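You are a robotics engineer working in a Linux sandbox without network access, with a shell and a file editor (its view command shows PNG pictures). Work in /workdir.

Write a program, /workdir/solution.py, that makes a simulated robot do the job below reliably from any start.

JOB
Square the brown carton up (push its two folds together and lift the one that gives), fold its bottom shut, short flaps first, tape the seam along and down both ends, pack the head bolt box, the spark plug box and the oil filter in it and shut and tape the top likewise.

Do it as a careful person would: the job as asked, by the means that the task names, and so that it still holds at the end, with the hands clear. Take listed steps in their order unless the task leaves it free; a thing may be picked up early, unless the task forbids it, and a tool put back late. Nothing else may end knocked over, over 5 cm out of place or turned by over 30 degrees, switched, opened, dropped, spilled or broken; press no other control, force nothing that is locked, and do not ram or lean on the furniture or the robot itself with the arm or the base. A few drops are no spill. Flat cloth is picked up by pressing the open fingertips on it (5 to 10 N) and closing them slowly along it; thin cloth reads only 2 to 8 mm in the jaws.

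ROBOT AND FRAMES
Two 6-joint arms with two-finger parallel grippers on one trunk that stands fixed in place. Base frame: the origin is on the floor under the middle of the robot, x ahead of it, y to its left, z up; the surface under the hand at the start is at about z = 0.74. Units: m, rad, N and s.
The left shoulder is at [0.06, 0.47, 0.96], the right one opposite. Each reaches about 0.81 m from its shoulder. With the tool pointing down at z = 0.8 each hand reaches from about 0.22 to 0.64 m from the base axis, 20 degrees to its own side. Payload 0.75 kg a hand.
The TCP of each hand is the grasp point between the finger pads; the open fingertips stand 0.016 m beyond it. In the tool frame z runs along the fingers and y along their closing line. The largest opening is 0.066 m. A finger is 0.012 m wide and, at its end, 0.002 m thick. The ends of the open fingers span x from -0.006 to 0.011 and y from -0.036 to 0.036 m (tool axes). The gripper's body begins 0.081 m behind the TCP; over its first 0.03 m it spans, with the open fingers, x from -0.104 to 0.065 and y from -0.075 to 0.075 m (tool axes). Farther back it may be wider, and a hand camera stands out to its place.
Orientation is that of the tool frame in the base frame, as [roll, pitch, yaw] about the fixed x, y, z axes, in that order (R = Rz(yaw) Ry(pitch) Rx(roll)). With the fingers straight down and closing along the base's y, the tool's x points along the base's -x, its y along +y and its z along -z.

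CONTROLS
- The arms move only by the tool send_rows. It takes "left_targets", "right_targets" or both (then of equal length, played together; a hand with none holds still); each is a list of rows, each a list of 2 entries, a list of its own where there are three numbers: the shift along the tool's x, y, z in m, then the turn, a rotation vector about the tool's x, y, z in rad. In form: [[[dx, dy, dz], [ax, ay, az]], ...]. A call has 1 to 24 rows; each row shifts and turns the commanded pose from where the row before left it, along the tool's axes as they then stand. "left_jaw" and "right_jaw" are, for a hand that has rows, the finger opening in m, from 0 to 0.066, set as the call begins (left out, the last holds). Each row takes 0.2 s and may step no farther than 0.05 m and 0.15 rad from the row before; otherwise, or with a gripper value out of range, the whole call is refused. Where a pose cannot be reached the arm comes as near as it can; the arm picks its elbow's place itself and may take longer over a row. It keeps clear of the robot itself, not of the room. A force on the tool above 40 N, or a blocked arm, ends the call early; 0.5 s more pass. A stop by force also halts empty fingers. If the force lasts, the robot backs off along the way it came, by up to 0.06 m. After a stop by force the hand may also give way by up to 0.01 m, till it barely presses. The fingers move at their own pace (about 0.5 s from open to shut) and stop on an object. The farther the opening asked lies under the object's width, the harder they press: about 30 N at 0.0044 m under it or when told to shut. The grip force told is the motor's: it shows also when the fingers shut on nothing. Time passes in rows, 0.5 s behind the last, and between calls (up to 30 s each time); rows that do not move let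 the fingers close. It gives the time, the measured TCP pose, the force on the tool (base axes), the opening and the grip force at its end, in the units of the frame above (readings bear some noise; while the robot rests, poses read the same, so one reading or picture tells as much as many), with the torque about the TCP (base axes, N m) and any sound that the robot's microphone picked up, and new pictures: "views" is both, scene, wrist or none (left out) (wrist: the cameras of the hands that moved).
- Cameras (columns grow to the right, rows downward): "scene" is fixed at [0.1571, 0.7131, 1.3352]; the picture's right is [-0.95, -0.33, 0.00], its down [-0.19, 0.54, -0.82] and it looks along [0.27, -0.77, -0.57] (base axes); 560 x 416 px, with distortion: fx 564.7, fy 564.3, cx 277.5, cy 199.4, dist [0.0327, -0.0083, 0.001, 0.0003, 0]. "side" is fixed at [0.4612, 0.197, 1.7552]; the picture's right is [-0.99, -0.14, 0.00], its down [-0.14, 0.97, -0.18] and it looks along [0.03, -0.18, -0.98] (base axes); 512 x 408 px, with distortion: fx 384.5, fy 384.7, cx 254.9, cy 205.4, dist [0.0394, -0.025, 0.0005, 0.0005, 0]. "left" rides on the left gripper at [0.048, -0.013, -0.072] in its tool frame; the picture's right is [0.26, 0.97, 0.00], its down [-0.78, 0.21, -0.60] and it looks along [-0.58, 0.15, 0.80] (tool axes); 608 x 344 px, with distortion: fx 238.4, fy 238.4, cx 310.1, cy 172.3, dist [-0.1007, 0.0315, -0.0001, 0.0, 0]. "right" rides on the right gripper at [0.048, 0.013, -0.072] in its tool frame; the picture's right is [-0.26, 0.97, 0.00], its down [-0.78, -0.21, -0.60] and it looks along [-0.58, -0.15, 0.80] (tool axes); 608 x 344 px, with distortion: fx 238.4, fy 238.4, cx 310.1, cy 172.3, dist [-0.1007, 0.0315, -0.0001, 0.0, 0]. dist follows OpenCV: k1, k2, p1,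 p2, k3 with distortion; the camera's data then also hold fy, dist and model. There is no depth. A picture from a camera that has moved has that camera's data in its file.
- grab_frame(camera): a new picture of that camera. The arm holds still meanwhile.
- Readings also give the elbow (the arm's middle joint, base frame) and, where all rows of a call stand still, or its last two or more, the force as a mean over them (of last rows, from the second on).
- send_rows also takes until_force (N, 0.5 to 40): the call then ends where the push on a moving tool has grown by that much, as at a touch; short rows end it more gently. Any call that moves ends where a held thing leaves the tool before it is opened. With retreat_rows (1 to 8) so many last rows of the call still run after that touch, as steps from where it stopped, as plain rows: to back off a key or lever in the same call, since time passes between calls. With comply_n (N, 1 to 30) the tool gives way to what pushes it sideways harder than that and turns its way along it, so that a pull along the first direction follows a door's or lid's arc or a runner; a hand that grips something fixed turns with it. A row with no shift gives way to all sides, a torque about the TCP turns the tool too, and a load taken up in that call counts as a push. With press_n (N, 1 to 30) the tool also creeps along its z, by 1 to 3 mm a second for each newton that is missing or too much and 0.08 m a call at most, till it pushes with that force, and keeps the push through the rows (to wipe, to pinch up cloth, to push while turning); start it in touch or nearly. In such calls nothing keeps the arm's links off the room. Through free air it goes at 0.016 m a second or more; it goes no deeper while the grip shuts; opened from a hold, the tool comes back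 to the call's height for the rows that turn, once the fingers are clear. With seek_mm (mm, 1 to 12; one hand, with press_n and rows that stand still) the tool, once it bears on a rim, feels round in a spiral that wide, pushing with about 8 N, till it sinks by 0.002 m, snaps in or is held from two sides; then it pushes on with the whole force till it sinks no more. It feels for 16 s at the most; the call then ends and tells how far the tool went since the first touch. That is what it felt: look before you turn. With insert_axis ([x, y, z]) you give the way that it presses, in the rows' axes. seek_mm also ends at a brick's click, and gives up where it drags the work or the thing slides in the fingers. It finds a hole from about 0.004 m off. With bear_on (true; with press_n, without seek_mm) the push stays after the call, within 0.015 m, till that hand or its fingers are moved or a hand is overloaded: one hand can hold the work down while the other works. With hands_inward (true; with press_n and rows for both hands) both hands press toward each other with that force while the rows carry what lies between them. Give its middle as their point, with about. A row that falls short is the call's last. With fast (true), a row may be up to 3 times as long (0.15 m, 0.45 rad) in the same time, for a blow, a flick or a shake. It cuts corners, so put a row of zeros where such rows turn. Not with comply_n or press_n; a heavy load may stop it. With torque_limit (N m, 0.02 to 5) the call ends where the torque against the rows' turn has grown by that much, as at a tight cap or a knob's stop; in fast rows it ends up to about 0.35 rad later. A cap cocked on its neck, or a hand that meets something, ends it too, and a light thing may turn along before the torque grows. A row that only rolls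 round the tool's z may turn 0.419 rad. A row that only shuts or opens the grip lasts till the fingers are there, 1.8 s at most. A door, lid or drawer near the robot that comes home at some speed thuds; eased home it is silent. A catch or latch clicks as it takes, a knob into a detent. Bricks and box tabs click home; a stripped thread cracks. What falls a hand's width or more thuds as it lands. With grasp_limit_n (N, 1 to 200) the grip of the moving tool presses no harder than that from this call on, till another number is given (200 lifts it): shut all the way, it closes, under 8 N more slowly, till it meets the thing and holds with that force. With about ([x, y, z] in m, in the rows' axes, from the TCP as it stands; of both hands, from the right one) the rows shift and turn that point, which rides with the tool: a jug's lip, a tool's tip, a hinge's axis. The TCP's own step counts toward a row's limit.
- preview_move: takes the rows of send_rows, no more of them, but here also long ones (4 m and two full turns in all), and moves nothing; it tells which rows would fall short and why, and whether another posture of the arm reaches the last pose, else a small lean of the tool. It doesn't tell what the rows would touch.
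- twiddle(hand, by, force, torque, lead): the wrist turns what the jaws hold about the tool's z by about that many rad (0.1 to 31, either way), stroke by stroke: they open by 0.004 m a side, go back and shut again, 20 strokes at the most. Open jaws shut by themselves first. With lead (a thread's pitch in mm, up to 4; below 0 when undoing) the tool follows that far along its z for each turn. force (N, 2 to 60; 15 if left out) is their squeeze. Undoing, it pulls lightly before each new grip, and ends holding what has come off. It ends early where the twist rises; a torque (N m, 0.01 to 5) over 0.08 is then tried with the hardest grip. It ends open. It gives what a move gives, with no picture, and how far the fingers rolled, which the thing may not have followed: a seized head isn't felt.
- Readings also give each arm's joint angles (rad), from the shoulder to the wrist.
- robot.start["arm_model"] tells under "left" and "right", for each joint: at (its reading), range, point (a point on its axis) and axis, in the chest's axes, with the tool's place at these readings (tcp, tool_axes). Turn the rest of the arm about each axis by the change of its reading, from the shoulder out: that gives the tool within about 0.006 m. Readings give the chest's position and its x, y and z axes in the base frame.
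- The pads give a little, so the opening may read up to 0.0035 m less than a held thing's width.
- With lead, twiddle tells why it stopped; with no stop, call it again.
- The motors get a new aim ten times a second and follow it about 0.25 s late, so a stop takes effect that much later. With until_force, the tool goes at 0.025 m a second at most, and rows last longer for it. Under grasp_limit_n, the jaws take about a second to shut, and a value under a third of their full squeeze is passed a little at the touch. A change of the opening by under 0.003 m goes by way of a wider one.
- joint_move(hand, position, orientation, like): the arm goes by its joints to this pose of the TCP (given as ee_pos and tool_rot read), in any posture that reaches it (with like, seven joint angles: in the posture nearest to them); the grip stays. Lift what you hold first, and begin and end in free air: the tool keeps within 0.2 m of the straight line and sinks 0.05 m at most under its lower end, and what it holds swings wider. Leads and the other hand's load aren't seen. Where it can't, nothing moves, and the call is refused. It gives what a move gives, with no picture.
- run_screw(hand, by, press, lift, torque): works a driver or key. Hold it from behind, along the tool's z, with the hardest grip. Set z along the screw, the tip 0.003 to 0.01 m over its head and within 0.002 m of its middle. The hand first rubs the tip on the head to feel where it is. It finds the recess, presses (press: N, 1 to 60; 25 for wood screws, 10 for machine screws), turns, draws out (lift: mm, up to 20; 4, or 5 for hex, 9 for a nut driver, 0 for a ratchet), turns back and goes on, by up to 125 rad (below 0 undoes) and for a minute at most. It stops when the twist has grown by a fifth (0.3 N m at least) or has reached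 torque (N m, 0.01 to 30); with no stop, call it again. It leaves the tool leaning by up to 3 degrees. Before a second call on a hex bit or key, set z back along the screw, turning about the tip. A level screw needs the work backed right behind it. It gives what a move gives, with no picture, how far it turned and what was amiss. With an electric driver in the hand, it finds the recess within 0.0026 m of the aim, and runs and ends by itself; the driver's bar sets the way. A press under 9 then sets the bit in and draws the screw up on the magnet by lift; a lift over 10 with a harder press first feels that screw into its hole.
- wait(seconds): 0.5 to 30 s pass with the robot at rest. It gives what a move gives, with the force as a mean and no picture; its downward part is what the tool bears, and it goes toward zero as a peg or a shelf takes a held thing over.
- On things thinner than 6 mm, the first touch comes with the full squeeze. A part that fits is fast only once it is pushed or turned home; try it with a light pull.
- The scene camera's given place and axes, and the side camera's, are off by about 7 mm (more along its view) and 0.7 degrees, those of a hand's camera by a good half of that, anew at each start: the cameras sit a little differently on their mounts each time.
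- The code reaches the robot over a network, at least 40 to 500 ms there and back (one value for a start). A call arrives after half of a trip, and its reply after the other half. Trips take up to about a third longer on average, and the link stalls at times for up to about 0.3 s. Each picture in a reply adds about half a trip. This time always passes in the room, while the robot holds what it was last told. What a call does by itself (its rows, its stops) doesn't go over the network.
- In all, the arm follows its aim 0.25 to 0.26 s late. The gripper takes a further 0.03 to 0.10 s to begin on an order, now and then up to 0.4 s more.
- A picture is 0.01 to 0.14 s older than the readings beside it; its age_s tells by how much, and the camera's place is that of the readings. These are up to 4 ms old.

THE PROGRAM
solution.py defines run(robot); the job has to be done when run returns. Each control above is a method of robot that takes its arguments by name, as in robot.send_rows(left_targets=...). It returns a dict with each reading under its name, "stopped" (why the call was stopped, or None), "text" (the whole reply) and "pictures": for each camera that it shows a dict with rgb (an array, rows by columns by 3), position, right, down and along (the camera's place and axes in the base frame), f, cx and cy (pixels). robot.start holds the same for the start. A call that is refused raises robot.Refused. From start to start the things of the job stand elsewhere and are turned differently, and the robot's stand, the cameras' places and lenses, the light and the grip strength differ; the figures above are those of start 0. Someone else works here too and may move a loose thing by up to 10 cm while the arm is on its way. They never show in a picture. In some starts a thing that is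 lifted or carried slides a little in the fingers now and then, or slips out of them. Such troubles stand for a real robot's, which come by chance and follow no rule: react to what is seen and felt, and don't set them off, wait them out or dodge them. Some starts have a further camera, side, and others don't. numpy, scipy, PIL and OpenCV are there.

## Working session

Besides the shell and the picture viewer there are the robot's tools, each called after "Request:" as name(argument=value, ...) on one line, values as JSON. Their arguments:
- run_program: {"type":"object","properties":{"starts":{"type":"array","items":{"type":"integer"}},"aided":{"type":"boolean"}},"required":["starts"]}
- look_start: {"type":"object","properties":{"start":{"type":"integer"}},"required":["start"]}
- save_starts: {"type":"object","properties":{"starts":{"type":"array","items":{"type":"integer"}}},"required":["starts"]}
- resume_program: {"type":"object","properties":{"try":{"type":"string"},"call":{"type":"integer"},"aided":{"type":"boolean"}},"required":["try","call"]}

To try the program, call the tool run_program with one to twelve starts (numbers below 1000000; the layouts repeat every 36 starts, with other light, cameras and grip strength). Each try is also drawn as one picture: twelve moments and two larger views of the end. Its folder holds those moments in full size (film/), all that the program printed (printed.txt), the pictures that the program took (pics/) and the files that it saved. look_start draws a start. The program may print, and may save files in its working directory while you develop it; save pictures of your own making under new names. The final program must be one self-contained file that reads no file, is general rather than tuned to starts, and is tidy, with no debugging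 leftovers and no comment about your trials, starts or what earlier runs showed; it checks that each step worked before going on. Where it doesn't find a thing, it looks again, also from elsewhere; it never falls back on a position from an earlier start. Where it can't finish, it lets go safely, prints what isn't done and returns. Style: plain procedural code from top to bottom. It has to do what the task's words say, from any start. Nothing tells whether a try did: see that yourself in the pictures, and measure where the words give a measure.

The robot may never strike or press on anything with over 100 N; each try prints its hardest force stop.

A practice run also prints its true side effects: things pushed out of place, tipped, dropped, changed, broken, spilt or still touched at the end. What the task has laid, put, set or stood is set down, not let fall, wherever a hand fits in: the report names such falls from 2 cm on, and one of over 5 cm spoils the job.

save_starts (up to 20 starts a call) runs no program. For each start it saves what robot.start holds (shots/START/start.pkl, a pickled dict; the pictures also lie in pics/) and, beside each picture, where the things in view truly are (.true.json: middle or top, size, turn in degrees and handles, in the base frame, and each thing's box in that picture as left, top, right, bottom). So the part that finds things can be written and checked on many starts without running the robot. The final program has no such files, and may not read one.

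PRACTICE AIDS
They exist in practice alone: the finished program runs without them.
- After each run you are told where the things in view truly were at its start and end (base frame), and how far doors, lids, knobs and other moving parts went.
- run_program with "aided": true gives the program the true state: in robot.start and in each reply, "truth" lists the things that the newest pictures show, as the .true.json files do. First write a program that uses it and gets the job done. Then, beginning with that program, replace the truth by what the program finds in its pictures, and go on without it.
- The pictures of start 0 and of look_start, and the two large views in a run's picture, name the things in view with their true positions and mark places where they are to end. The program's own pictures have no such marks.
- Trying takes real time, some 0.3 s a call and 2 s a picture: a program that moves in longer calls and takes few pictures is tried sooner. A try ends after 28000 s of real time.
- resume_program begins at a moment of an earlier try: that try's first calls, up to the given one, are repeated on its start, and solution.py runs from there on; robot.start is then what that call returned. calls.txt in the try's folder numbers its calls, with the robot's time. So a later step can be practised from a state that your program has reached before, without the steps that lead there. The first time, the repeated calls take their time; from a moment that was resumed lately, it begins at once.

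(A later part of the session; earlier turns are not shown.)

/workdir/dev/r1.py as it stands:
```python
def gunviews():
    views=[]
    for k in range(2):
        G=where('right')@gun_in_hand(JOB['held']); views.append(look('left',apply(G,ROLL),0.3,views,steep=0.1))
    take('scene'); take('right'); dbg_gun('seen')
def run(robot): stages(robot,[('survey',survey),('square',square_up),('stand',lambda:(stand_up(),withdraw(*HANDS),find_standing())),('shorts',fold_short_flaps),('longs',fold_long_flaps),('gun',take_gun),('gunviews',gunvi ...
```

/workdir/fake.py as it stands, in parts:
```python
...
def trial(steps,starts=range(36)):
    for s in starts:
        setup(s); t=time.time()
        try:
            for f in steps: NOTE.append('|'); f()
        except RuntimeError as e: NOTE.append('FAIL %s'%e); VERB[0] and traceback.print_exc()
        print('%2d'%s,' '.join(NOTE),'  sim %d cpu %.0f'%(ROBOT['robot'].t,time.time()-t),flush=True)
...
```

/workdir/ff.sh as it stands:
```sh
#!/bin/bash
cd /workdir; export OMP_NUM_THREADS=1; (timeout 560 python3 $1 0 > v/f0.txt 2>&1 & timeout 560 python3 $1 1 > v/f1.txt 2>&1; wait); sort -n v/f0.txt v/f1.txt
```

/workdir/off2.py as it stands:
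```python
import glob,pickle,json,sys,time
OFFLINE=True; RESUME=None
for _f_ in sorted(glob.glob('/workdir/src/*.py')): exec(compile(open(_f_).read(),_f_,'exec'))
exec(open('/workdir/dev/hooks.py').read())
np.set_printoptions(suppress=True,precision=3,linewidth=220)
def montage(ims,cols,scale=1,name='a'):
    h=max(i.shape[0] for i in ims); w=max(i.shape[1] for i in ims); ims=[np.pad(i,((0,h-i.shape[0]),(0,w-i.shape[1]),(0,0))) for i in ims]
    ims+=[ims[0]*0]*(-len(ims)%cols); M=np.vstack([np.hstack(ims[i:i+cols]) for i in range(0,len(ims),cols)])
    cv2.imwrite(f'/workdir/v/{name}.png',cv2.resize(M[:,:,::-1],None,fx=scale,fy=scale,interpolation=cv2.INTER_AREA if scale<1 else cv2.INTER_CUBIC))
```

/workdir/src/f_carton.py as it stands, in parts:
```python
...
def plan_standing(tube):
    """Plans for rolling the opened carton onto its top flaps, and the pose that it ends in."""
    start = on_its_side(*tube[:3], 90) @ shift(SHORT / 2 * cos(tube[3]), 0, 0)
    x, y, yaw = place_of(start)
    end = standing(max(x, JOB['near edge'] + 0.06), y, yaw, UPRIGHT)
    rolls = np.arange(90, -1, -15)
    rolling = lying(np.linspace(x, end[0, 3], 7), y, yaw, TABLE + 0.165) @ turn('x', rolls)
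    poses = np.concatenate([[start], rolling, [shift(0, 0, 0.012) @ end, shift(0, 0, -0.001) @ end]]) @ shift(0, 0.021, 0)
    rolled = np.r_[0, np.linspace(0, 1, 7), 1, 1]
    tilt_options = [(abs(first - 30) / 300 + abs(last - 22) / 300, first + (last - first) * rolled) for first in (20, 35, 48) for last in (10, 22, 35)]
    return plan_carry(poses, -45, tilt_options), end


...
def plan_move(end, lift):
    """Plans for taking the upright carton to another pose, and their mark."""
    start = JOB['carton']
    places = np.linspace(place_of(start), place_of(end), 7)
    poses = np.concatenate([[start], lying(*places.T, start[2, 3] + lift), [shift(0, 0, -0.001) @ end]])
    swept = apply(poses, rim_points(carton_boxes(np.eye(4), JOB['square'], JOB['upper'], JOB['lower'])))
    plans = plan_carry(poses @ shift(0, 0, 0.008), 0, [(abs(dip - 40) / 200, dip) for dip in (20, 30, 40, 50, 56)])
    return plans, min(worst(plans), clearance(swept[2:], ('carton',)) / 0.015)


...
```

```bash
cd /workdir; sed -i 's|\[(abs(dip - 40) / 200, dip) for dip in (20, 30, 40, 50, 56)\]|[(abs(dip - 30) / 100, dip) for dip in (10, 20, 30, 40)]|; s/for first in (20, 35, 48)/for first in (20, 30, 40)/' src/f_carton.py; cat > f3.py <<'EOF'
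exec(open('/workdir/fake.py').read())
trial([square_up,stand_up,fold_short_flaps,fold_long_flaps,take_gun],range(int(sys.argv[1]),36,2))
EOF
./ff.sh f3.py | cut -c1-170
```

```text
 0 | 0.8/0.7 | 0.6/1.0 | @0.37,-0.17,-50 m0.9 n19 0.9/1.0 1.0/1.0 | 1.0/1.0 | @0.37,-0.19,-42 m0.8 n10 0.9/0.9 0.9   sim 305 cpu 3
 1 | drag>0.39,-0.06,-94 1.0/0.7 0.8/1.0 | 0.9/1.0 | @0.37,-0.17,-50 m0.9 n19 0.9/1.0 1.0/1.0 | 1.0/1.0 | @0.37,-0.19,-42 m0.8 n10 0.9/0.9 1.0   sim 323 cpu 3
 2 | drag>0.38,-0.06,-102 1.0/1.0 0.7/0.8 | 0.9/1.0 | @0.37,-0.17,-50 m0.9 n19 0.9/1.0 1.0/1.0 | 1.0/1.0 | @0.37,-0.19,-42 m0.8 n10 0.9/0.9 0.5   sim 336 cpu 9
 3 | 0.7/1.0 | 0.8/1.0 | @0.37,-0.17,-50 m0.9 n19 0.9/1.0 1.0/1.0 | 1.0/1.0 | @0.37,-0.19,-42 m0.8 n10 0.9/0.9 0.4   sim 305 cpu 2
 4 | drag>0.39,-0.08,-86 1.0/0.6 0.8/1.0 | 1.0/1.0 | @0.39,-0.15,-50 m1.0 n22 1.0/1.0 1.0/1.0 | 1.0/1.0 | @0.39,-0.15,-42 m0.7 n30 0.8/0.7 0.8   sim 317 cpu 3
 5 | drag>0.44,-0.10,-86 0.7/1.0 0.8/1.0 | 0.8/1.0 | @0.41,-0.15,-50 m0.8 n14 1.0/1.0 1.0/1.0 | 0.8/1.0 | @0.41,-0.19,-42 m0.3 n94 1.0/0.3 0.7   sim 323 cpu 3
 6 | drag>0.38,-0.10,-94 1.0/0.5 0.6/0.7 | 0.9/1.0 | @0.37,-0.17,-50 m0.9 n19 0.9/1.0 1.0/1.0 | 1.0/1.0 | @0.37,-0.19,-42 m0.8 n10 0.9/0.9 1.0   sim 318 cpu 7
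 7 | drag>0.39,-0.08,-94 1.0/0.9 0.8/1.0 | 0.8/1.0 | @0.37,-0.17,-50 m0.9 n22 0.9/1.0 1.0/1.0 | 1.0/1.0 | @0.37,-0.19,-42 m0.8 n10 0.9/0.9 1.0   sim 323 cpu 3
 8 | 0.7/1.0 | 0.7/1.0 | @0.37,-0.17,-50 m0.9 n19 0.9/1.0 1.0/1.0 | 1.0/1.0 | @0.37,-0.19,-42 m0.8 n10 0.9/0.9 0.8   sim 307 cpu 3
 9 | drag>0.42,-0.08,-86 0.9/0.8 0.8/1.0 | 0.8/1.0 | @0.39,-0.15,-50 m1.0 n22 1.0/1.0 1.0/1.0 | 1.0/1.0 | @0.39,-0.15,-42 m0.7 n30 0.8/0.7 0.6   sim 329 cpu 2
10 | drag>0.34,-0.08,-86 1.0/1.0 0.6/1.0 | 1.0/1.0 | @0.37,-0.17,-50 m0.9 n19 0.9/1.0 1.0/1.0 | 1.0/1.0 | @0.37,-0.19,-42 m0.8 n10 0.9/0.9 1.0   sim 339 cpu 13
11 | drag>0.40,-0.12,-78 1.0/1.0 0.7/1.0 | 0.9/0.7 | @0.37,-0.17,-50 m0.9 n22 0.9/1.0 1.0/1.0 | 1.0/1.0 | @0.37,-0.19,-42 m0.8 n10 0.9/0.9 1.0   sim 328 cpu 4
12 | drag>0.35,-0.16,-86 0.6/1.0 0.6/1.0 | 0.7/1.0 | @0.37,-0.17,-50 m0.9 n19 0.9/1.0 1.0/1.0 | 1.0/1.0 | @0.37,-0.19,-42 m0.8 n10 0.9/0.9 1.0   sim 335 cpu 9
13 | drag>0.37,-0.08,-86 1.0/1.0 0.8/0.8 | 1.0/1.0 | @0.37,-0.17,-50 m0.9 n19 0.9/1.0 1.0/1.0 | 1.0/1.0 | @0.37,-0.19,-42 m0.8 n10 0.9/0.9 0.7   sim 333 cpu 2
14 | drag>0.38,-0.08,-86 0.8/0.9 0.8/0.9 | 1.0/1.0 | @0.37,-0.17,-50 m0.9 n19 0.9/1.0 1.0/1.0 | 1.0/1.0 | @0.37,-0.19,-42 m0.8 n10 0.9/0.9 1.0   sim 323 cpu 2
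15 | drag>0.36,-0.12,-86 0.7/1.0 0.8/1.0 | 0.9/1.0 | @0.37,-0.17,-50 m0.9 n19 0.9/1.0 1.0/1.0 | 1.0/1.0 | @0.37,-0.19,-42 m0.8 n10 0.9/0.9 1.0   sim 332 cpu 5
16 | drag>0.38,-0.08,-86 1.0/1.0 0.8/1.0 | 1.0/1.0 | @0.39,-0.15,-50 m1.0 n22 1.0/1.0 1.0/1.0 | 1.0/1.0 | @0.39,-0.15,-42 m0.7 n30 0.8/0.7 0.9   sim 332 cpu 3
17 | drag>0.40,-0.14,-86 0.9/1.0 0.8/1.0 | 0.8/1.0 | @0.37,-0.17,-50 m0.9 n19 0.9/1.0 1.0/1.0 | 1.0/1.0 | @0.37,-0.19,-42 m0.8 n10 0.9/0.9 1.0   sim 331 cpu 4
18 | drag>0.39,-0.08,-86 1.0/1.0 0.8/1.0 | 1.0/1.0 | @0.37,-0.17,-50 m0.9 n19 0.9/1.0 1.0/1.0 | 1.0/1.0 | @0.37,-0.19,-42 m0.8 n10 0.9/0.9 1.0   sim 320 cpu 2
19 | drag>0.38,-0.06,-94 1.0/1.0 0.8/1.0 | 1.0/0.9 | @0.37,-0.17,-50 m0.9 n19 0.9/1.0 1.0/1.0 | 1.0/1.0 | @0.37,-0.19,-42 m0.8 n10 0.9/0.9 1.0   sim 345 cpu 4
20 | drag>0.38,-0.08,-86 1.0/1.0 0.8/1.0 | 1.0/1.0 | @0.37,-0.17,-50 m0.9 n19 0.9/1.0 1.0/1.0 | 1.0/1.0 | @0.37,-0.19,-42 m0.8 n10 0.9/0.9 1.0   sim 330 cpu 2
21 | drag>0.36,-0.18,-86 0.2/1.0 drag>0.34,-0.16,-86 1.0/1.0 0.6/1.0 | 0.7/1.0 | @0.37,-0.17,-50 m0.9 n19 0.9/1.0 1.0/1.0 | 1.0/1.0 | @0.37,-0.19,-42 m0.8 n10 0.9/0.9 1.0
22 | drag>0.38,-0.06,-86 1.0/1.0 0.8/1.0 | 1.0/1.0 | @0.37,-0.17,-50 m0.9 n19 0.9/1.0 1.0/1.0 | 1.0/1.0 | @0.37,-0.19,-42 m0.8 n10 0.9/0.9 0.7   sim 322 cpu 2
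23 | drag>0.36,-0.18,-86 0.6/1.0 0.6/0.8 | 0.7/1.0 | @0.39,-0.19,-42 m0.6 n39 0.7/0.6 1.0/1.0 | 0.8/1.0 | 0.8   sim 283 cpu 7
24 | drag>0.38,-0.06,-94 1.0/1.0 0.8/1.0 | 1.0/1.0 | @0.37,-0.17,-50 m0.9 n19 0.9/1.0 1.0/1.0 | 1.0/1.0 | @0.37,-0.19,-42 m0.8 n10 0.9/0.9 0.8   sim 323 cpu 2
25 | drag>0.41,-0.12,-86 0.7/1.0 0.8/1.0 | 0.9/1.0 | @0.37,-0.17,-50 m0.9 n19 0.9/1.0 1.0/1.0 | 1.0/1.0 | @0.37,-0.19,-42 m0.8 n10 0.9/0.9 1.0   sim 332 cpu 3
26 | drag>0.39,-0.08,-86 1.0/1.0 0.8/0.7 | 1.0/1.0 | @0.37,-0.17,-50 m0.9 n19 0.9/1.0 1.0/1.0 | 1.0/1.0 | @0.37,-0.19,-42 m0.8 n10 0.9/0.9 1.0   sim 330 cpu 2
27 | drag>0.40,-0.08,-94 1.0/1.0 0.8/1.0 | 0.7/1.0 | @0.37,-0.17,-50 m0.9 n19 0.9/1.0 1.0/1.0 | 1.0/1.0 | @0.37,-0.19,-42 m0.8 n10 0.9/0.9 0.9   sim 333 cpu 3
28 | drag>0.38,-0.16,-86 0.9/0.7 0.8/0.9 | 1.0/1.0 | @0.37,-0.17,-50 m0.9 n19 0.9/1.0 1.0/1.0 | 1.0/1.0 | @0.37,-0.19,-42 m0.8 n10 0.9/0.9 0.5   sim 332 cpu 3
29 | drag>0.35,-0.04,-86 1.0/1.0 0.8/0.8 | 1.0/1.0 | @0.37,-0.17,-50 m0.9 n19 0.9/1.0 1.0/1.0 | 1.0/1.0 | @0.37,-0.17,-42 m0.7 n26 0.9/0.9 0.6   sim 320 cpu 4
30 | drag>0.38,-0.08,-86 1.0/1.0 0.8/1.0 | 1.0/1.0 | @0.37,-0.17,-50 m0.9 n22 0.9/1.0 1.0/1.0 | 1.0/1.0 | @0.37,-0.19,-42 m0.8 n10 0.9/0.9 1.0   sim 333 cpu 2
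31 | drag>0.39,-0.08,-102 0.9/0.9 0.6/1.0 | 0.7/1.0 | @0.37,-0.17,-50 m0.9 n19 0.9/1.0 1.0/1.0 | 1.0/1.0 | @0.37,-0.19,-42 m0.8 n10 0.9/0.9 0.9   sim 332 cpu 9
32 | drag>0.34,-0.08,-86 0.2/1.0 0.7/0.8 | 1.0/1.0 | @0.37,-0.17,-50 m0.9 n19 0.9/1.0 1.0/1.0 | 1.0/1.0 | @0.37,-0.19,-42 m0.8 n10 0.9/0.9 1.0   sim 322 cpu 7
33 | drag>0.42,-0.08,-86 0.8/1.0 0.8/1.0 | 0.8/1.0 | @0.39,-0.15,-50 m1.0 n22 1.0/1.0 1.0/1.0 | 1.0/1.0 | @0.39,-0.15,-42 m0.7 n30 0.8/0.7 0.8   sim 327 cpu 2
34 | drag>0.37,-0.10,-86 1.0/1.0 0.8/1.0 | 1.0/1.0 | @0.37,-0.17,-50 m0.9 n19 0.9/1.0 1.0/1.0 | 1.0/1.0 | @0.37,-0.19,-42 m0.8 n10 0.9/0.9 1.0   sim 326 cpu 3
35 | drag>0.39,-0.14,-70 1.0/1.0 0.7/1.0 | 0.8/0.7 | @0.37,-0.17,-50 m0.9 n19 0.9/1.0 1.0/1.0 | 1.0/1.0 | @0.37,-0.19,-42 m0.8 n10 0.9/0.9 0.4   sim 318 cpu 9
```

```bash
cd /workdir; wc -l src/*.py dev/hooks.py dev/r1.py; cat src/a_geometry.py src/b_arms.py
```

```text
  121 src/a_geometry.py
  375 src/b_arms.py
  232 src/c_vision.py
  124 src/d_things.py
  221 src/e_looking.py
  289 src/f_carton.py
   83 src/g_flaps.py
  108 src/h_tape.py
  107 dev/hooks.py
    6 dev/r1.py
 1666 total
"""Squares up a carton, tapes its bottom, packs three parts in it and tapes its top.

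Lengths are in m. A pose is a 4 x 4 matrix in the base frame. Angles are in degrees,
except for joint angles and rotation vectors, which are in rad.
"""
from itertools import product

import cv2
import numpy as np
from scipy.ndimage import map_coordinates
from scipy.optimize import least_squares
from scipy.spatial.transform import Rotation

EX, EY, EZ = np.eye(3)
TABLE = 0.74
HANDS = ('left', 'right')
SIDE = {'left': 1, 'right': -1}
OTHER = {'left': 'right', 'right': 'left'}


# ---------------------------------------------------------------- geometry

def vec(*values):
    return np.array(values, float)


def unit(v):
    return v / np.linalg.norm(v, axis=-1, keepdims=True)


def sin(angle):
    return np.sin(np.radians(angle))


def cos(angle):
    return np.cos(np.radians(angle))


def wrap(angle, period=360):
    return (angle + period / 2) % period - period / 2


def shift(x, y=None, z=None):
    """The pose that moves by a vector, or a stack of such poses."""
    p = np.asarray(x, float) if y is None else np.stack(np.broadcast_arrays(x, y, z), -1)
    T = np.zeros(p.shape[:-1] + (4, 4)) + np.eye(4)
    T[..., :3, 3] = p
    return T


def turn(axis, angle):
    """The pose that turns about the axis 'x', 'y' or 'z', or a stack of such poses."""
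    i, j = {'x': (1, 2), 'y': (2, 0), 'z': (0, 1)}[axis]
    T = np.zeros(np.shape(angle) + (4, 4)) + np.eye(4)
    T[..., i, i] = T[..., j, j] = cos(angle)
    T[..., j, i] = sin(angle)
    T[..., i, j] = -sin(angle)
    return T


def twist(position, rotation_vector):
    T = shift(position)
    T[:3, :3] = cv2.Rodrigues(np.array(rotation_vector, float))[0]
    return T


def rotation_vector(T):
    return Rotation.from_matrix(T[..., :3, :3]).as_rotvec()


def inverse(T):
    return np.linalg.inv(T)


def origin(T):
    return T[..., :3, 3]


def axis(T, i):
    return T[..., :3, i]


def apply(T, points):
    return np.asarray(points, float) @ np.swapaxes(T[..., :3, :3], -1, -2) + (origin(T) if T.ndim == 2 else origin(T)[..., None, :])


def at(position, T):
    """The orientation of T at another position."""
    return shift(position - origin(T)) @ T


def heading(direction):
    return np.degrees(np.arctan2(direction[..., 1], direction[..., 0]))


def lying(x, y, yaw, z=TABLE):
    return shift(x, y, z) @ turn('z', yaw)


def pointing(azimuth, dip, spin=0):
    """A tool orientation. With no spin the fingers close level and the camera is underneath."""
    return turn('z', azimuth) @ turn('y', 90 + np.asarray(dip, float)) @ turn('z', spin)


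def subdivide(ways, step, angle):
    """Fills in poses between those of each hand's way, equally many for all hands."""
    ways = {hand: np.array(way) for hand, way in ways.items()}
    turns = {hand: rotation_vector(inverse(way[:-1]) @ way[1:]) for hand, way in ways.items()}
    counts = np.max([np.maximum(np.linalg.norm(np.diff(origin(way), axis=0), axis=1) / step,
                                np.linalg.norm(turns[hand], axis=1) / angle) for hand, way in ways.items()], axis=0)
    counts = np.maximum(np.ceil(counts - 1e-6), 1).astype(int)
    leg = np.repeat(np.arange(len(counts)), counts)
    part = np.concatenate([np.arange(1, n + 1) / n for n in counts])[:, None]
    filled = {}
    for hand, way in ways.items():
        poses = shift(origin(way[leg]) * (1 - part) + origin(way[leg + 1]) * part)
        poses[:, :3, :3] = way[leg, :3, :3] @ Rotation.from_rotvec(turns[hand][leg] * part).as_matrix()
        filled[hand] = np.concatenate([way[:1], poses])
    return filled


# ---------------------------------------------------------------- the arms

SHOULDER = {'left': vec(0.06, 0.47, 0.9605), 'right': vec(0.06, -0.47, 0.9605)}
UPPER_ARM, FOREARM, WRIST, ELBOW_SET = 0.30594, 0.30, 0.20, 0.1974
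LOWEST = vec(-3.054, -1.815, 0.035, -3.054, -1.8326, -3.054)
HIGHEST = vec(3.054, 1.2217, 3.1067, 3.054, 2.199, 3.054)
FINGER_END = 0.016
WIDE = 0.066

# Spheres (x, y, z, radius) in the tool frame; those of a finger move out with half the opening.
FINGER_SPHERES = np.array([[0, 0.001, 0.011, 0.006], [0, 0.003, -0.005, 0.009], [0, 0.007, -0.025, 0.014], [0, 0.012, -0.05, 0.02]])
BODY_SPHERES = np.array([[0, y, -0.094, 0.02] for y in (-0.058, -0.03, 0, 0.03, 0.058)]
                        + [[0.048, 0, -0.092, 0.022], [-0.065, 0, -0.125, 0.027], [-0.093, 0, -0.125, 0.027],
                           [0, 0, -0.125, 0.034], [0, 0, -0.16, 0.036], [0, 0, -0.2, 0.045]])

ROBOT = {}
ARM = {hand: {'offset': np.zeros(6), 'load': np.zeros((0, 4)), 'busy': False} for hand in HANDS}
OBSTACLES = {'table': [(shift(0.5, 0, TABLE - 0.5), vec(2, 2, 0.5))],
             'trunk': [(shift(-0.03, 0, 0.6), vec(0.2, 0.6, 0.24))]}


def forward(hand, q):
    """The tool's pose and the elbow's place for joint angles, or for a stack of them."""
    a = np.degrees(np.moveaxis(np.asarray(q, float), -1, 0))
    s = -SIDE[hand]
    base = turn('z', s * a[0])
    elbow = SHOULDER[hand] + UPPER_ARM * axis(base @ turn('y', a[1] + np.degrees(ELBOW_SET)), 2)
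    forearm = shift(elbow) @ base @ turn('y', a[1] + a[2]) @ shift(0, 0, FOREARM)
    return forearm @ turn('z', s * a[3]) @ turn('y', a[4]) @ turn('z', s * a[5]) @ shift(0, 0, WRIST), elbow


def joints(hand, T, bend):
    """The joint angles for poses, with the wrist bent to the side `bend`, and how far they are from a limit."""
    s = -SIDE[hand]
    d = origin(T) - WRIST * axis(T, 2) - SHOULDER[hand]
    stretch = ((d * d).sum(-1) - UPPER_ARM ** 2 - FOREARM ** 2) / (2 * UPPER_ARM * FOREARM)
    elbow = np.arccos(np.clip(stretch, -1, 1))
    swing = np.arctan2(d[..., 1], d[..., 0])
    lean = (np.arctan2(np.hypot(d[..., 0], d[..., 1]), d[..., 2])
            - np.arctan2(FOREARM * np.sin(elbow), UPPER_ARM + FOREARM * np.cos(elbow)))
    M = turn('y', -np.degrees(lean + elbow)) @ turn('z', -np.degrees(swing)) @ T
    q = np.stack([s * swing, lean - ELBOW_SET, elbow + ELBOW_SET,
                  s * np.arctan2(bend * M[..., 1, 2], bend * M[..., 0, 2]),
                  bend * np.arccos(np.clip(M[..., 2, 2], -1, 1)),
                  s * np.arctan2(bend * M[..., 2, 1], -bend * M[..., 2, 0])], -1)
    read = q - ARM[hand]['offset']
    limits = np.minimum(np.minimum(q, read) - LOWEST, HIGHEST - np.maximum(q, read)).min(-1)
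    return q, np.minimum.reduce([limits, np.abs(q[..., 4]) - 0.12, elbow - 0.2 - np.maximum(stretch - 1, 0)])


def follow(hand, poses, bend):
    """The joint angles along a way, and their least distance from a limit."""
    q, margin = joints(hand, poses, bend)
    jump = np.abs(np.diff(q, axis=0)).max() if len(q) > 1 else 0
    return q, min(margin.min(), 1.0 - jump)


def bend_of(hand):
    return 1 if ARM[hand]['q'][4] >= 0 else -1


def spheres(hand, q, jaw):
    """Centres and radii of spheres round the fingers, the gripper, the forearm and the load, for a stack of joint angles."""
    T, elbow = forward(hand, q)
    finger = FINGER_SPHERES + vec(0, jaw / 2, 0, 0)
    gripper = np.vstack([finger, finger * vec(1, -1, 1, 1), BODY_SPHERES])
    wrist = origin(T) - WRIST * axis(T, 2)
    forearm = np.stack([wrist + (elbow - wrist) * part for part in (0.2, 0.4, 0.6, 0.8, 1)], -2)
    load = ARM[hand]['load']
    return (np.concatenate([apply(T, gripper[:, :3]), forearm, apply(T, load[:, :3])], -2),
            np.r_[gripper[:, 3], [0.045] * 5, load[:, 3]])


def distance(points, boxes):
    """How far points lie outside the nearest of some boxes (pose, half sizes)."""
    least = np.full(points.shape[:-1], np.inf)
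    for T, half in boxes:
        d = np.abs((points - origin(T)) @ T[:3, :3]) - half
        least = np.minimum(least, np.linalg.norm(np.maximum(d, 0), axis=-1) + np.minimum(d.max(-1), 0))
    return least


def room(hand, q, jaw, touching=(), moving=()):
    """The free space round an arm for a stack of joint angles.

    The fingers and their load may meet what is `touching`, and what is `moving` does not count.
    """
    centres, radii = spheres(hand, q, jaw)
    body = slice(2 * len(FINGER_SPHERES), 2 * len(FINGER_SPHERES) + len(BODY_SPHERES) + 5)
    free = np.full(len(q), np.inf)
    for name, boxes in OBSTACLES.items():
        if name not in moving:
            part = body if name in touching else slice(None)
            free = np.minimum(free, (distance(centres[:, part], boxes) - radii[part]).min(-1))
    if OTHER[hand] not in moving:
        free = np.minimum(free, (distance_to_arm(centres, OTHER[hand]) - radii).min(-1) - 0.01)
    return free


def distance_to_arm(points, hand):
    centres, radii = spheres(hand, ARM[hand]['q'][None], ARM[hand]['jaw'])
    return (np.linalg.norm(points[..., None, :] - centres[0], axis=-1) - radii).min(-1)


def motor_joints(hand, reply):
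    """The joint angles as the motors read them, refined by the tool's pose."""
    coarse = vec(*reply[hand + '_joint angles'])[[0, 1, 3, 4, 5, 6]]
    fine = joints(hand, read_pose(hand, reply), 1 if coarse[4] >= 0 else -1)[0]
    return fine if np.abs(fine - coarse).max() < 0.03 else coarse


def read_pose(hand, reply):
    return twist(reply[hand + '_ee_pos'], Rotation.from_euler('xyz', reply[hand + '_tool_rot']).as_rotvec())


def where(hand):
    """Where the tool truly is."""
    return forward(hand, motor_joints(hand, ROBOT['reply']) + ARM[hand]['offset'])[0]


def opening(hand):
    return ROBOT['reply'][hand + '_finger_gap']


def aim(hand, by=0):
    """Where the tool was last sent, shifted."""
    return shift(by + np.zeros(3)) @ ARM[hand]['aim']


def lag(hand):
    return origin(aim(hand)) - origin(where(hand))


def command_for(hand, q, drag):
    """The pose to command so that the joints come to rest at q, although their friction holds them back."""
    play = vec(0.0035, 0.0135 + 0.012 * abs(np.sin(q[1] + ELBOW_SET)), 0.008, 0.003, 0.004, 0.003)
    return forward(hand, q - ARM[hand]['offset'] + play * drag)[0]


def take_bearings(hand):
    """Takes the place at which a free arm rests as the result of its last command."""
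    arm = ARM[hand]
    arm['q'] = motor_joints(hand, ROBOT['reply']) + arm['offset']
    arm['command'] = command_for(hand, arm['q'], arm['drag'])


def start_arms(robot):
    ROBOT.update(robot=robot, reply=robot.start)
    for hand in HANDS:
        ARM[hand].update(drag=np.zeros(6), jaw=opening(hand), aim=where(hand))
        take_bearings(hand)


def send(paths, jaws=None, **options):
    """Drives the arms through stacks of joint angles. Gives the text of the replies."""
    rows = {hand: [] for hand in paths}
    for step in zip(*paths.values()):
        goals, pieces = {}, 1
        for hand, q in zip(paths, step):
            arm = ARM[hand]
            arm['drag'] = np.clip(arm['drag'] + (q - arm['q']) / 0.001, -1, 1)
            arm['q'] = q
            goals[hand] = command_for(hand, q, arm['drag'])
            change = inverse(arm['command']) @ goals[hand]
            pieces = max(pieces, int(max(np.linalg.norm(origin(change)) / 0.0495, np.linalg.norm(rotation_vector(change)) / 0.149)) + 1)
        for hand, goal in goals.items():
            change = inverse(ARM[hand]['command']) @ goal
            move, spin = origin(change) / pieces, rotation_vector(change) / pieces
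            rows[hand] += [[apply(twist(0 * EZ, -k * spin), move).tolist(), spin.tolist()] for k in range(pieces)]
            ARM[hand]['command'] = goal
    for hand in paths:
        ARM[hand]['aim'] = forward(hand, ARM[hand]['q'])[0]
    for hand, jaw in (jaws or {}).items():
        ARM[hand]['jaw'] = options[hand + '_jaw'] = float(min(jaw, WIDE))
    text = ''
    for first in range(0, len(rows[hand]), 24):
        reply = ROBOT['robot'].send_rows(**{hand + '_targets': rows[hand][first:first + 24] for hand in rows}, **options)
        ROBOT['reply'] = reply
        text += reply['text']
        dbg_reply(paths)
        if reply['stopped'] or 'out of reach' in reply['text']:
            for hand in paths:
                ARM[hand].update(drag=np.zeros(6), aim=where(hand))
                take_bearings(hand)
            raise RuntimeError('a move was cut short: %s' % (reply['stopped'] or 'out of reach'))
    return text


def press(ways, step=0.01, jaws=None, **options):
    """Moves the hands through lists of poses, in touch with something or about to be."""
    ways = subdivide({hand: [aim(hand)] + list(way) for hand, way in ways.items()}, step, min(0.12, step * 6))
    paths = {}
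    for hand, way in ways.items():
        q, margin = follow(hand, way, bend_of(hand))
        if margin < min(-0.1, follow(hand, way[:1], bend_of(hand))[1]):
            raise RuntimeError('the %s arm cannot follow its way' % hand)
        paths[hand] = q[1:]
    return send(paths, jaws, **options)


def glide(ways, step=0.03, jaws=None, **options):
    """Moves the hands through lists of poses in free air."""
    press(ways, step, jaws, **options)
    for hand in ways:
        take_bearings(hand)


def settle(*hands):
    """Corrects what the last free move fell short by."""
    for _ in range(3):
        astray = [hand for hand in hands if np.linalg.norm(lag(hand)) > 0.0015]
        if astray:
            glide({hand: [aim(hand)] for hand in astray})


def set_jaws(jaws, **options):
    press({hand: [aim(hand)] * 3 for hand in jaws}, jaws=jaws, **options)


def wait(seconds):
    ROBOT['reply'] = ROBOT['robot'].wait(seconds=seconds)


def feel(directions, farthest, step=0.003, give=0.003):
    """Advances the hands in small steps until each falls behind. Gives the poses of those that met something."""
    before = {hand: lag(hand) @ d for hand, d in directions.items()}
    met = {}
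    for _ in range(round(farthest / step)):
        going = {hand: d for hand, d in directions.items() if hand not in met}
        if going:
            press({hand: [aim(hand, step * d)] for hand, d in going.items()})
        met.update({hand: where(hand) for hand, d in going.items() if lag(hand) @ d - before[hand] > give})
    return met


def joint_path(hand, corners):
    """Joint angles along straight lines between corners. The wrist passes its straight pose by itself."""
    stops = [corners[0]]
    for b in corners[1:]:
        a = stops[-1]
        if a[4] * b[4] < 0:
            middle = a + (b - a) * a[4] / (a[4] - b[4])
            stops += [middle + vec(0, 0, 0, 0, 0.17 * np.sign(end[4]), 0) for end in (a, b)]
        stops.append(b)
    path = [stops[0][None]]
    for a, b in zip(stops, stops[1:]):
        T = forward(hand, np.linspace(a, b, 9))[0]
        length = np.linalg.norm(np.diff(origin(T), axis=0), axis=1).max() / 0.038
        angle = np.linalg.norm(rotation_vector(inverse(T[:-1]) @ T[1:]), axis=1).max() / 0.125
        count = 1 if a[4] * b[4] < 0 else int(max(8 * length, 8 * angle, np.abs(b - a).max() / 0.14)) + 1
        path.append(np.linspace(a, b, count + 1)[1:])
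    return np.vstack(path)


def route(hand, goal, jaw):
    """A short way by the joints to the goal that keeps clear of everything, or None."""
    start = ARM[hand]['q']
    jaw = max(jaw, ARM[hand]['jaw'])
    ends = room(hand, np.array([start, goal]), jaw)
    chance = np.random.default_rng(0)
    for tried in range(400):
        spread = min(tried / 60, 1)
        between = [start + (goal - start) * part + spread * (chance.normal(size=6) * vec(0.25, 0.2, 0.25, 0.2, 0.3, 0.2) - vec(0, 0.25, 0, 0, 0, 0))
                   for part in (chance.uniform(0, 0.15), chance.uniform(0.85, 1))] if tried else []
        between = [np.clip(q, LOWEST + vec(0.15, 0.15, 0.5, 0.15, 0.15, 0.15), HIGHEST - 0.15) for q in between]
        if any(abs(q[4]) < 0.2 for q in between):
            continue
        path = joint_path(hand, [start] + between + [goal])
        steps = np.abs(np.diff(path, axis=0)).max(1)
        gone = np.r_[0, np.cumsum(steps)]
        needed = np.minimum(0.04, np.minimum(ends[0] + 0.06 * gone, ends[1] + 0.06 * (gone[-1] - gone))) - 0.004
        if (room(hand, path, jaw) >= needed).all():
            return path[1:]
    return None


def eased(path):
    """The steps of a path after its start, with the last ones shortened so that the arm does not overshoot."""
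    last = len(path) - 1
    places = np.r_[np.arange(1, last - 2), last - vec(2.1, 1.4, 0.8, 0.35, 0.1, 0)]
    return np.column_stack([np.interp(places[places > 0], np.arange(len(path)), angles) for angles in path.T])


def swing(hand, path, jaw):
    """Drives a free arm along a route. Rows cannot take the wrist through its straight pose, so that is a joint move."""
    arm = ARM[hand]
    for piece in np.split(path, np.flatnonzero(np.diff(path[:, 4] >= 0)) + 1):
        if piece[0, 4] * arm['q'][4] < 0:
            q = piece[0] - arm['offset']
            T = forward(hand, q)[0]
            ROBOT['reply'] = ROBOT['robot'].joint_move(
                hand=hand, position=origin(T).tolist(), like=np.insert(q, 2, 0).tolist(),
                orientation=Rotation.from_matrix(T[:3, :3]).as_euler('xyz').tolist())
            arm.update(q=piece[0], command=T)
            if len(piece) > 5:
                swing(hand, piece[1:3], jaw)
                piece = piece[3:]
        send({hand: eased(np.vstack([arm['q'], piece]))}, {hand: jaw})
    take_bearings(hand)


def travel(hand, goal, jaw=WIDE):
    """Takes a hand through free air to joint angles. The other hand makes way if it has to and can."""
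    path = route(hand, goal, jaw) if room(hand, goal[None], jaw)[0] > -0.005 else None
    if path is None and not ARM[OTHER[hand]]['busy']:
        park(OTHER[hand])
    path = route(hand, goal, jaw) if path is None else path
    if path is None:
        raise RuntimeError('no free way for the %s arm' % hand)
    swing(hand, path, jaw)


def park(hand):
    goal = joints(hand, shift(0.33, 0.42 * SIDE[hand], 1.06) @ pointing(0, 80), 1)[0]
    path = route(hand, goal, ARM[hand]['jaw'])
    if path is None:
        raise RuntimeError('no free way for the %s arm' % hand)
    swing(hand, path, ARM[hand]['jaw'])


def rate(hand, way, jaw, touching=(), moving=()):
    """How well a hand can follow a way: 1 at best, below 0 if it cannot. Also gives the first joint angles."""
    way = subdivide({hand: list(way) + [way[-1]]}, 0.04, 0.2)[hand]
    now = bend_of(hand)
    q, margin = follow(hand, way, now)
    if margin < 0.3:
        q, margin = max((q, margin), follow(hand, way, -now), key=lambda path: path[1] + 0.02 * (path[0][0, 4] * now > 0))
    mark = min(margin / 0.3, 1)
    if mark > -1:
        mark = min(mark, room(hand, q, jaw, touching, (OTHER[hand],) * (not ARM[OTHER[hand]]['busy']) + moving).min() / 0.025)
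    return mark, q[0]


def best(hand, way_of, options, jaw, touching=(), moving=()):
    """The way that rates best, with its mark. Options are a cost, which counts against the mark, and arguments for `way_of`."""
    top, chosen = -np.inf, None
    for cost, *choice in sorted(options, key=lambda option: option[0]):
        if 1 - cost <= top:
            break
        way = way_of(*choice)
        mark, q = rate(hand, way, jaw, touching, moving)
        if mark - cost - (mark < 0) > top:
            top, chosen = mark - cost - (mark < 0), {'mark': mark, 'way': way, 'q': q, 'jaw': jaw, 'choice': choice}
    return chosen


def worst(plans):
    return min(plan['mark'] for plan in plans.values())


def approach(plans):
    """Brings the hands to the first poses of their ways, in a posture from which they can follow them."""
    dbg('approach', {hand: (plan['mark'], plan['choice']) for hand, plan in plans.items()})
    if worst(plans) < -0.3:
        raise RuntimeError('it is out of reach or hemmed in')
    for hand in 2 * sorted(plans, key=lambda hand: -room(hand, plans[hand]['q'][None], plans[hand]['jaw'])[0]):
        if np.abs(plans[hand]['q'] - ARM[hand]['q']).max() > 0.1 or ARM[hand]['jaw'] != plans[hand]['jaw']:
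            travel(hand, plans[hand]['q'], plans[hand]['jaw'])


def part_of(plans, first, last=None):
    return {hand: plan['way'][first:last] for hand, plan in plans.items()}


def withdraw(*hands):
    """Draws hands back along their fingers and upward until they are clear."""
    for _ in range(4):
        tight = [hand for hand in hands if room(hand, ARM[hand]['q'][None], ARM[hand]['jaw'])[0] < 0.02]
        if tight:
            glide({hand: [aim(hand, 0.025 * unit(EZ - axis(aim(hand), 2)))] for hand in tight}, 0.015)


def fingertip(T, finger=0, jaw=0):
    """The tool's pose that puts the end of a finger (-1 or 1, or 0 for their middle) at T."""
    return T @ shift(0, -finger * jaw / 2, -FINGER_END)
```

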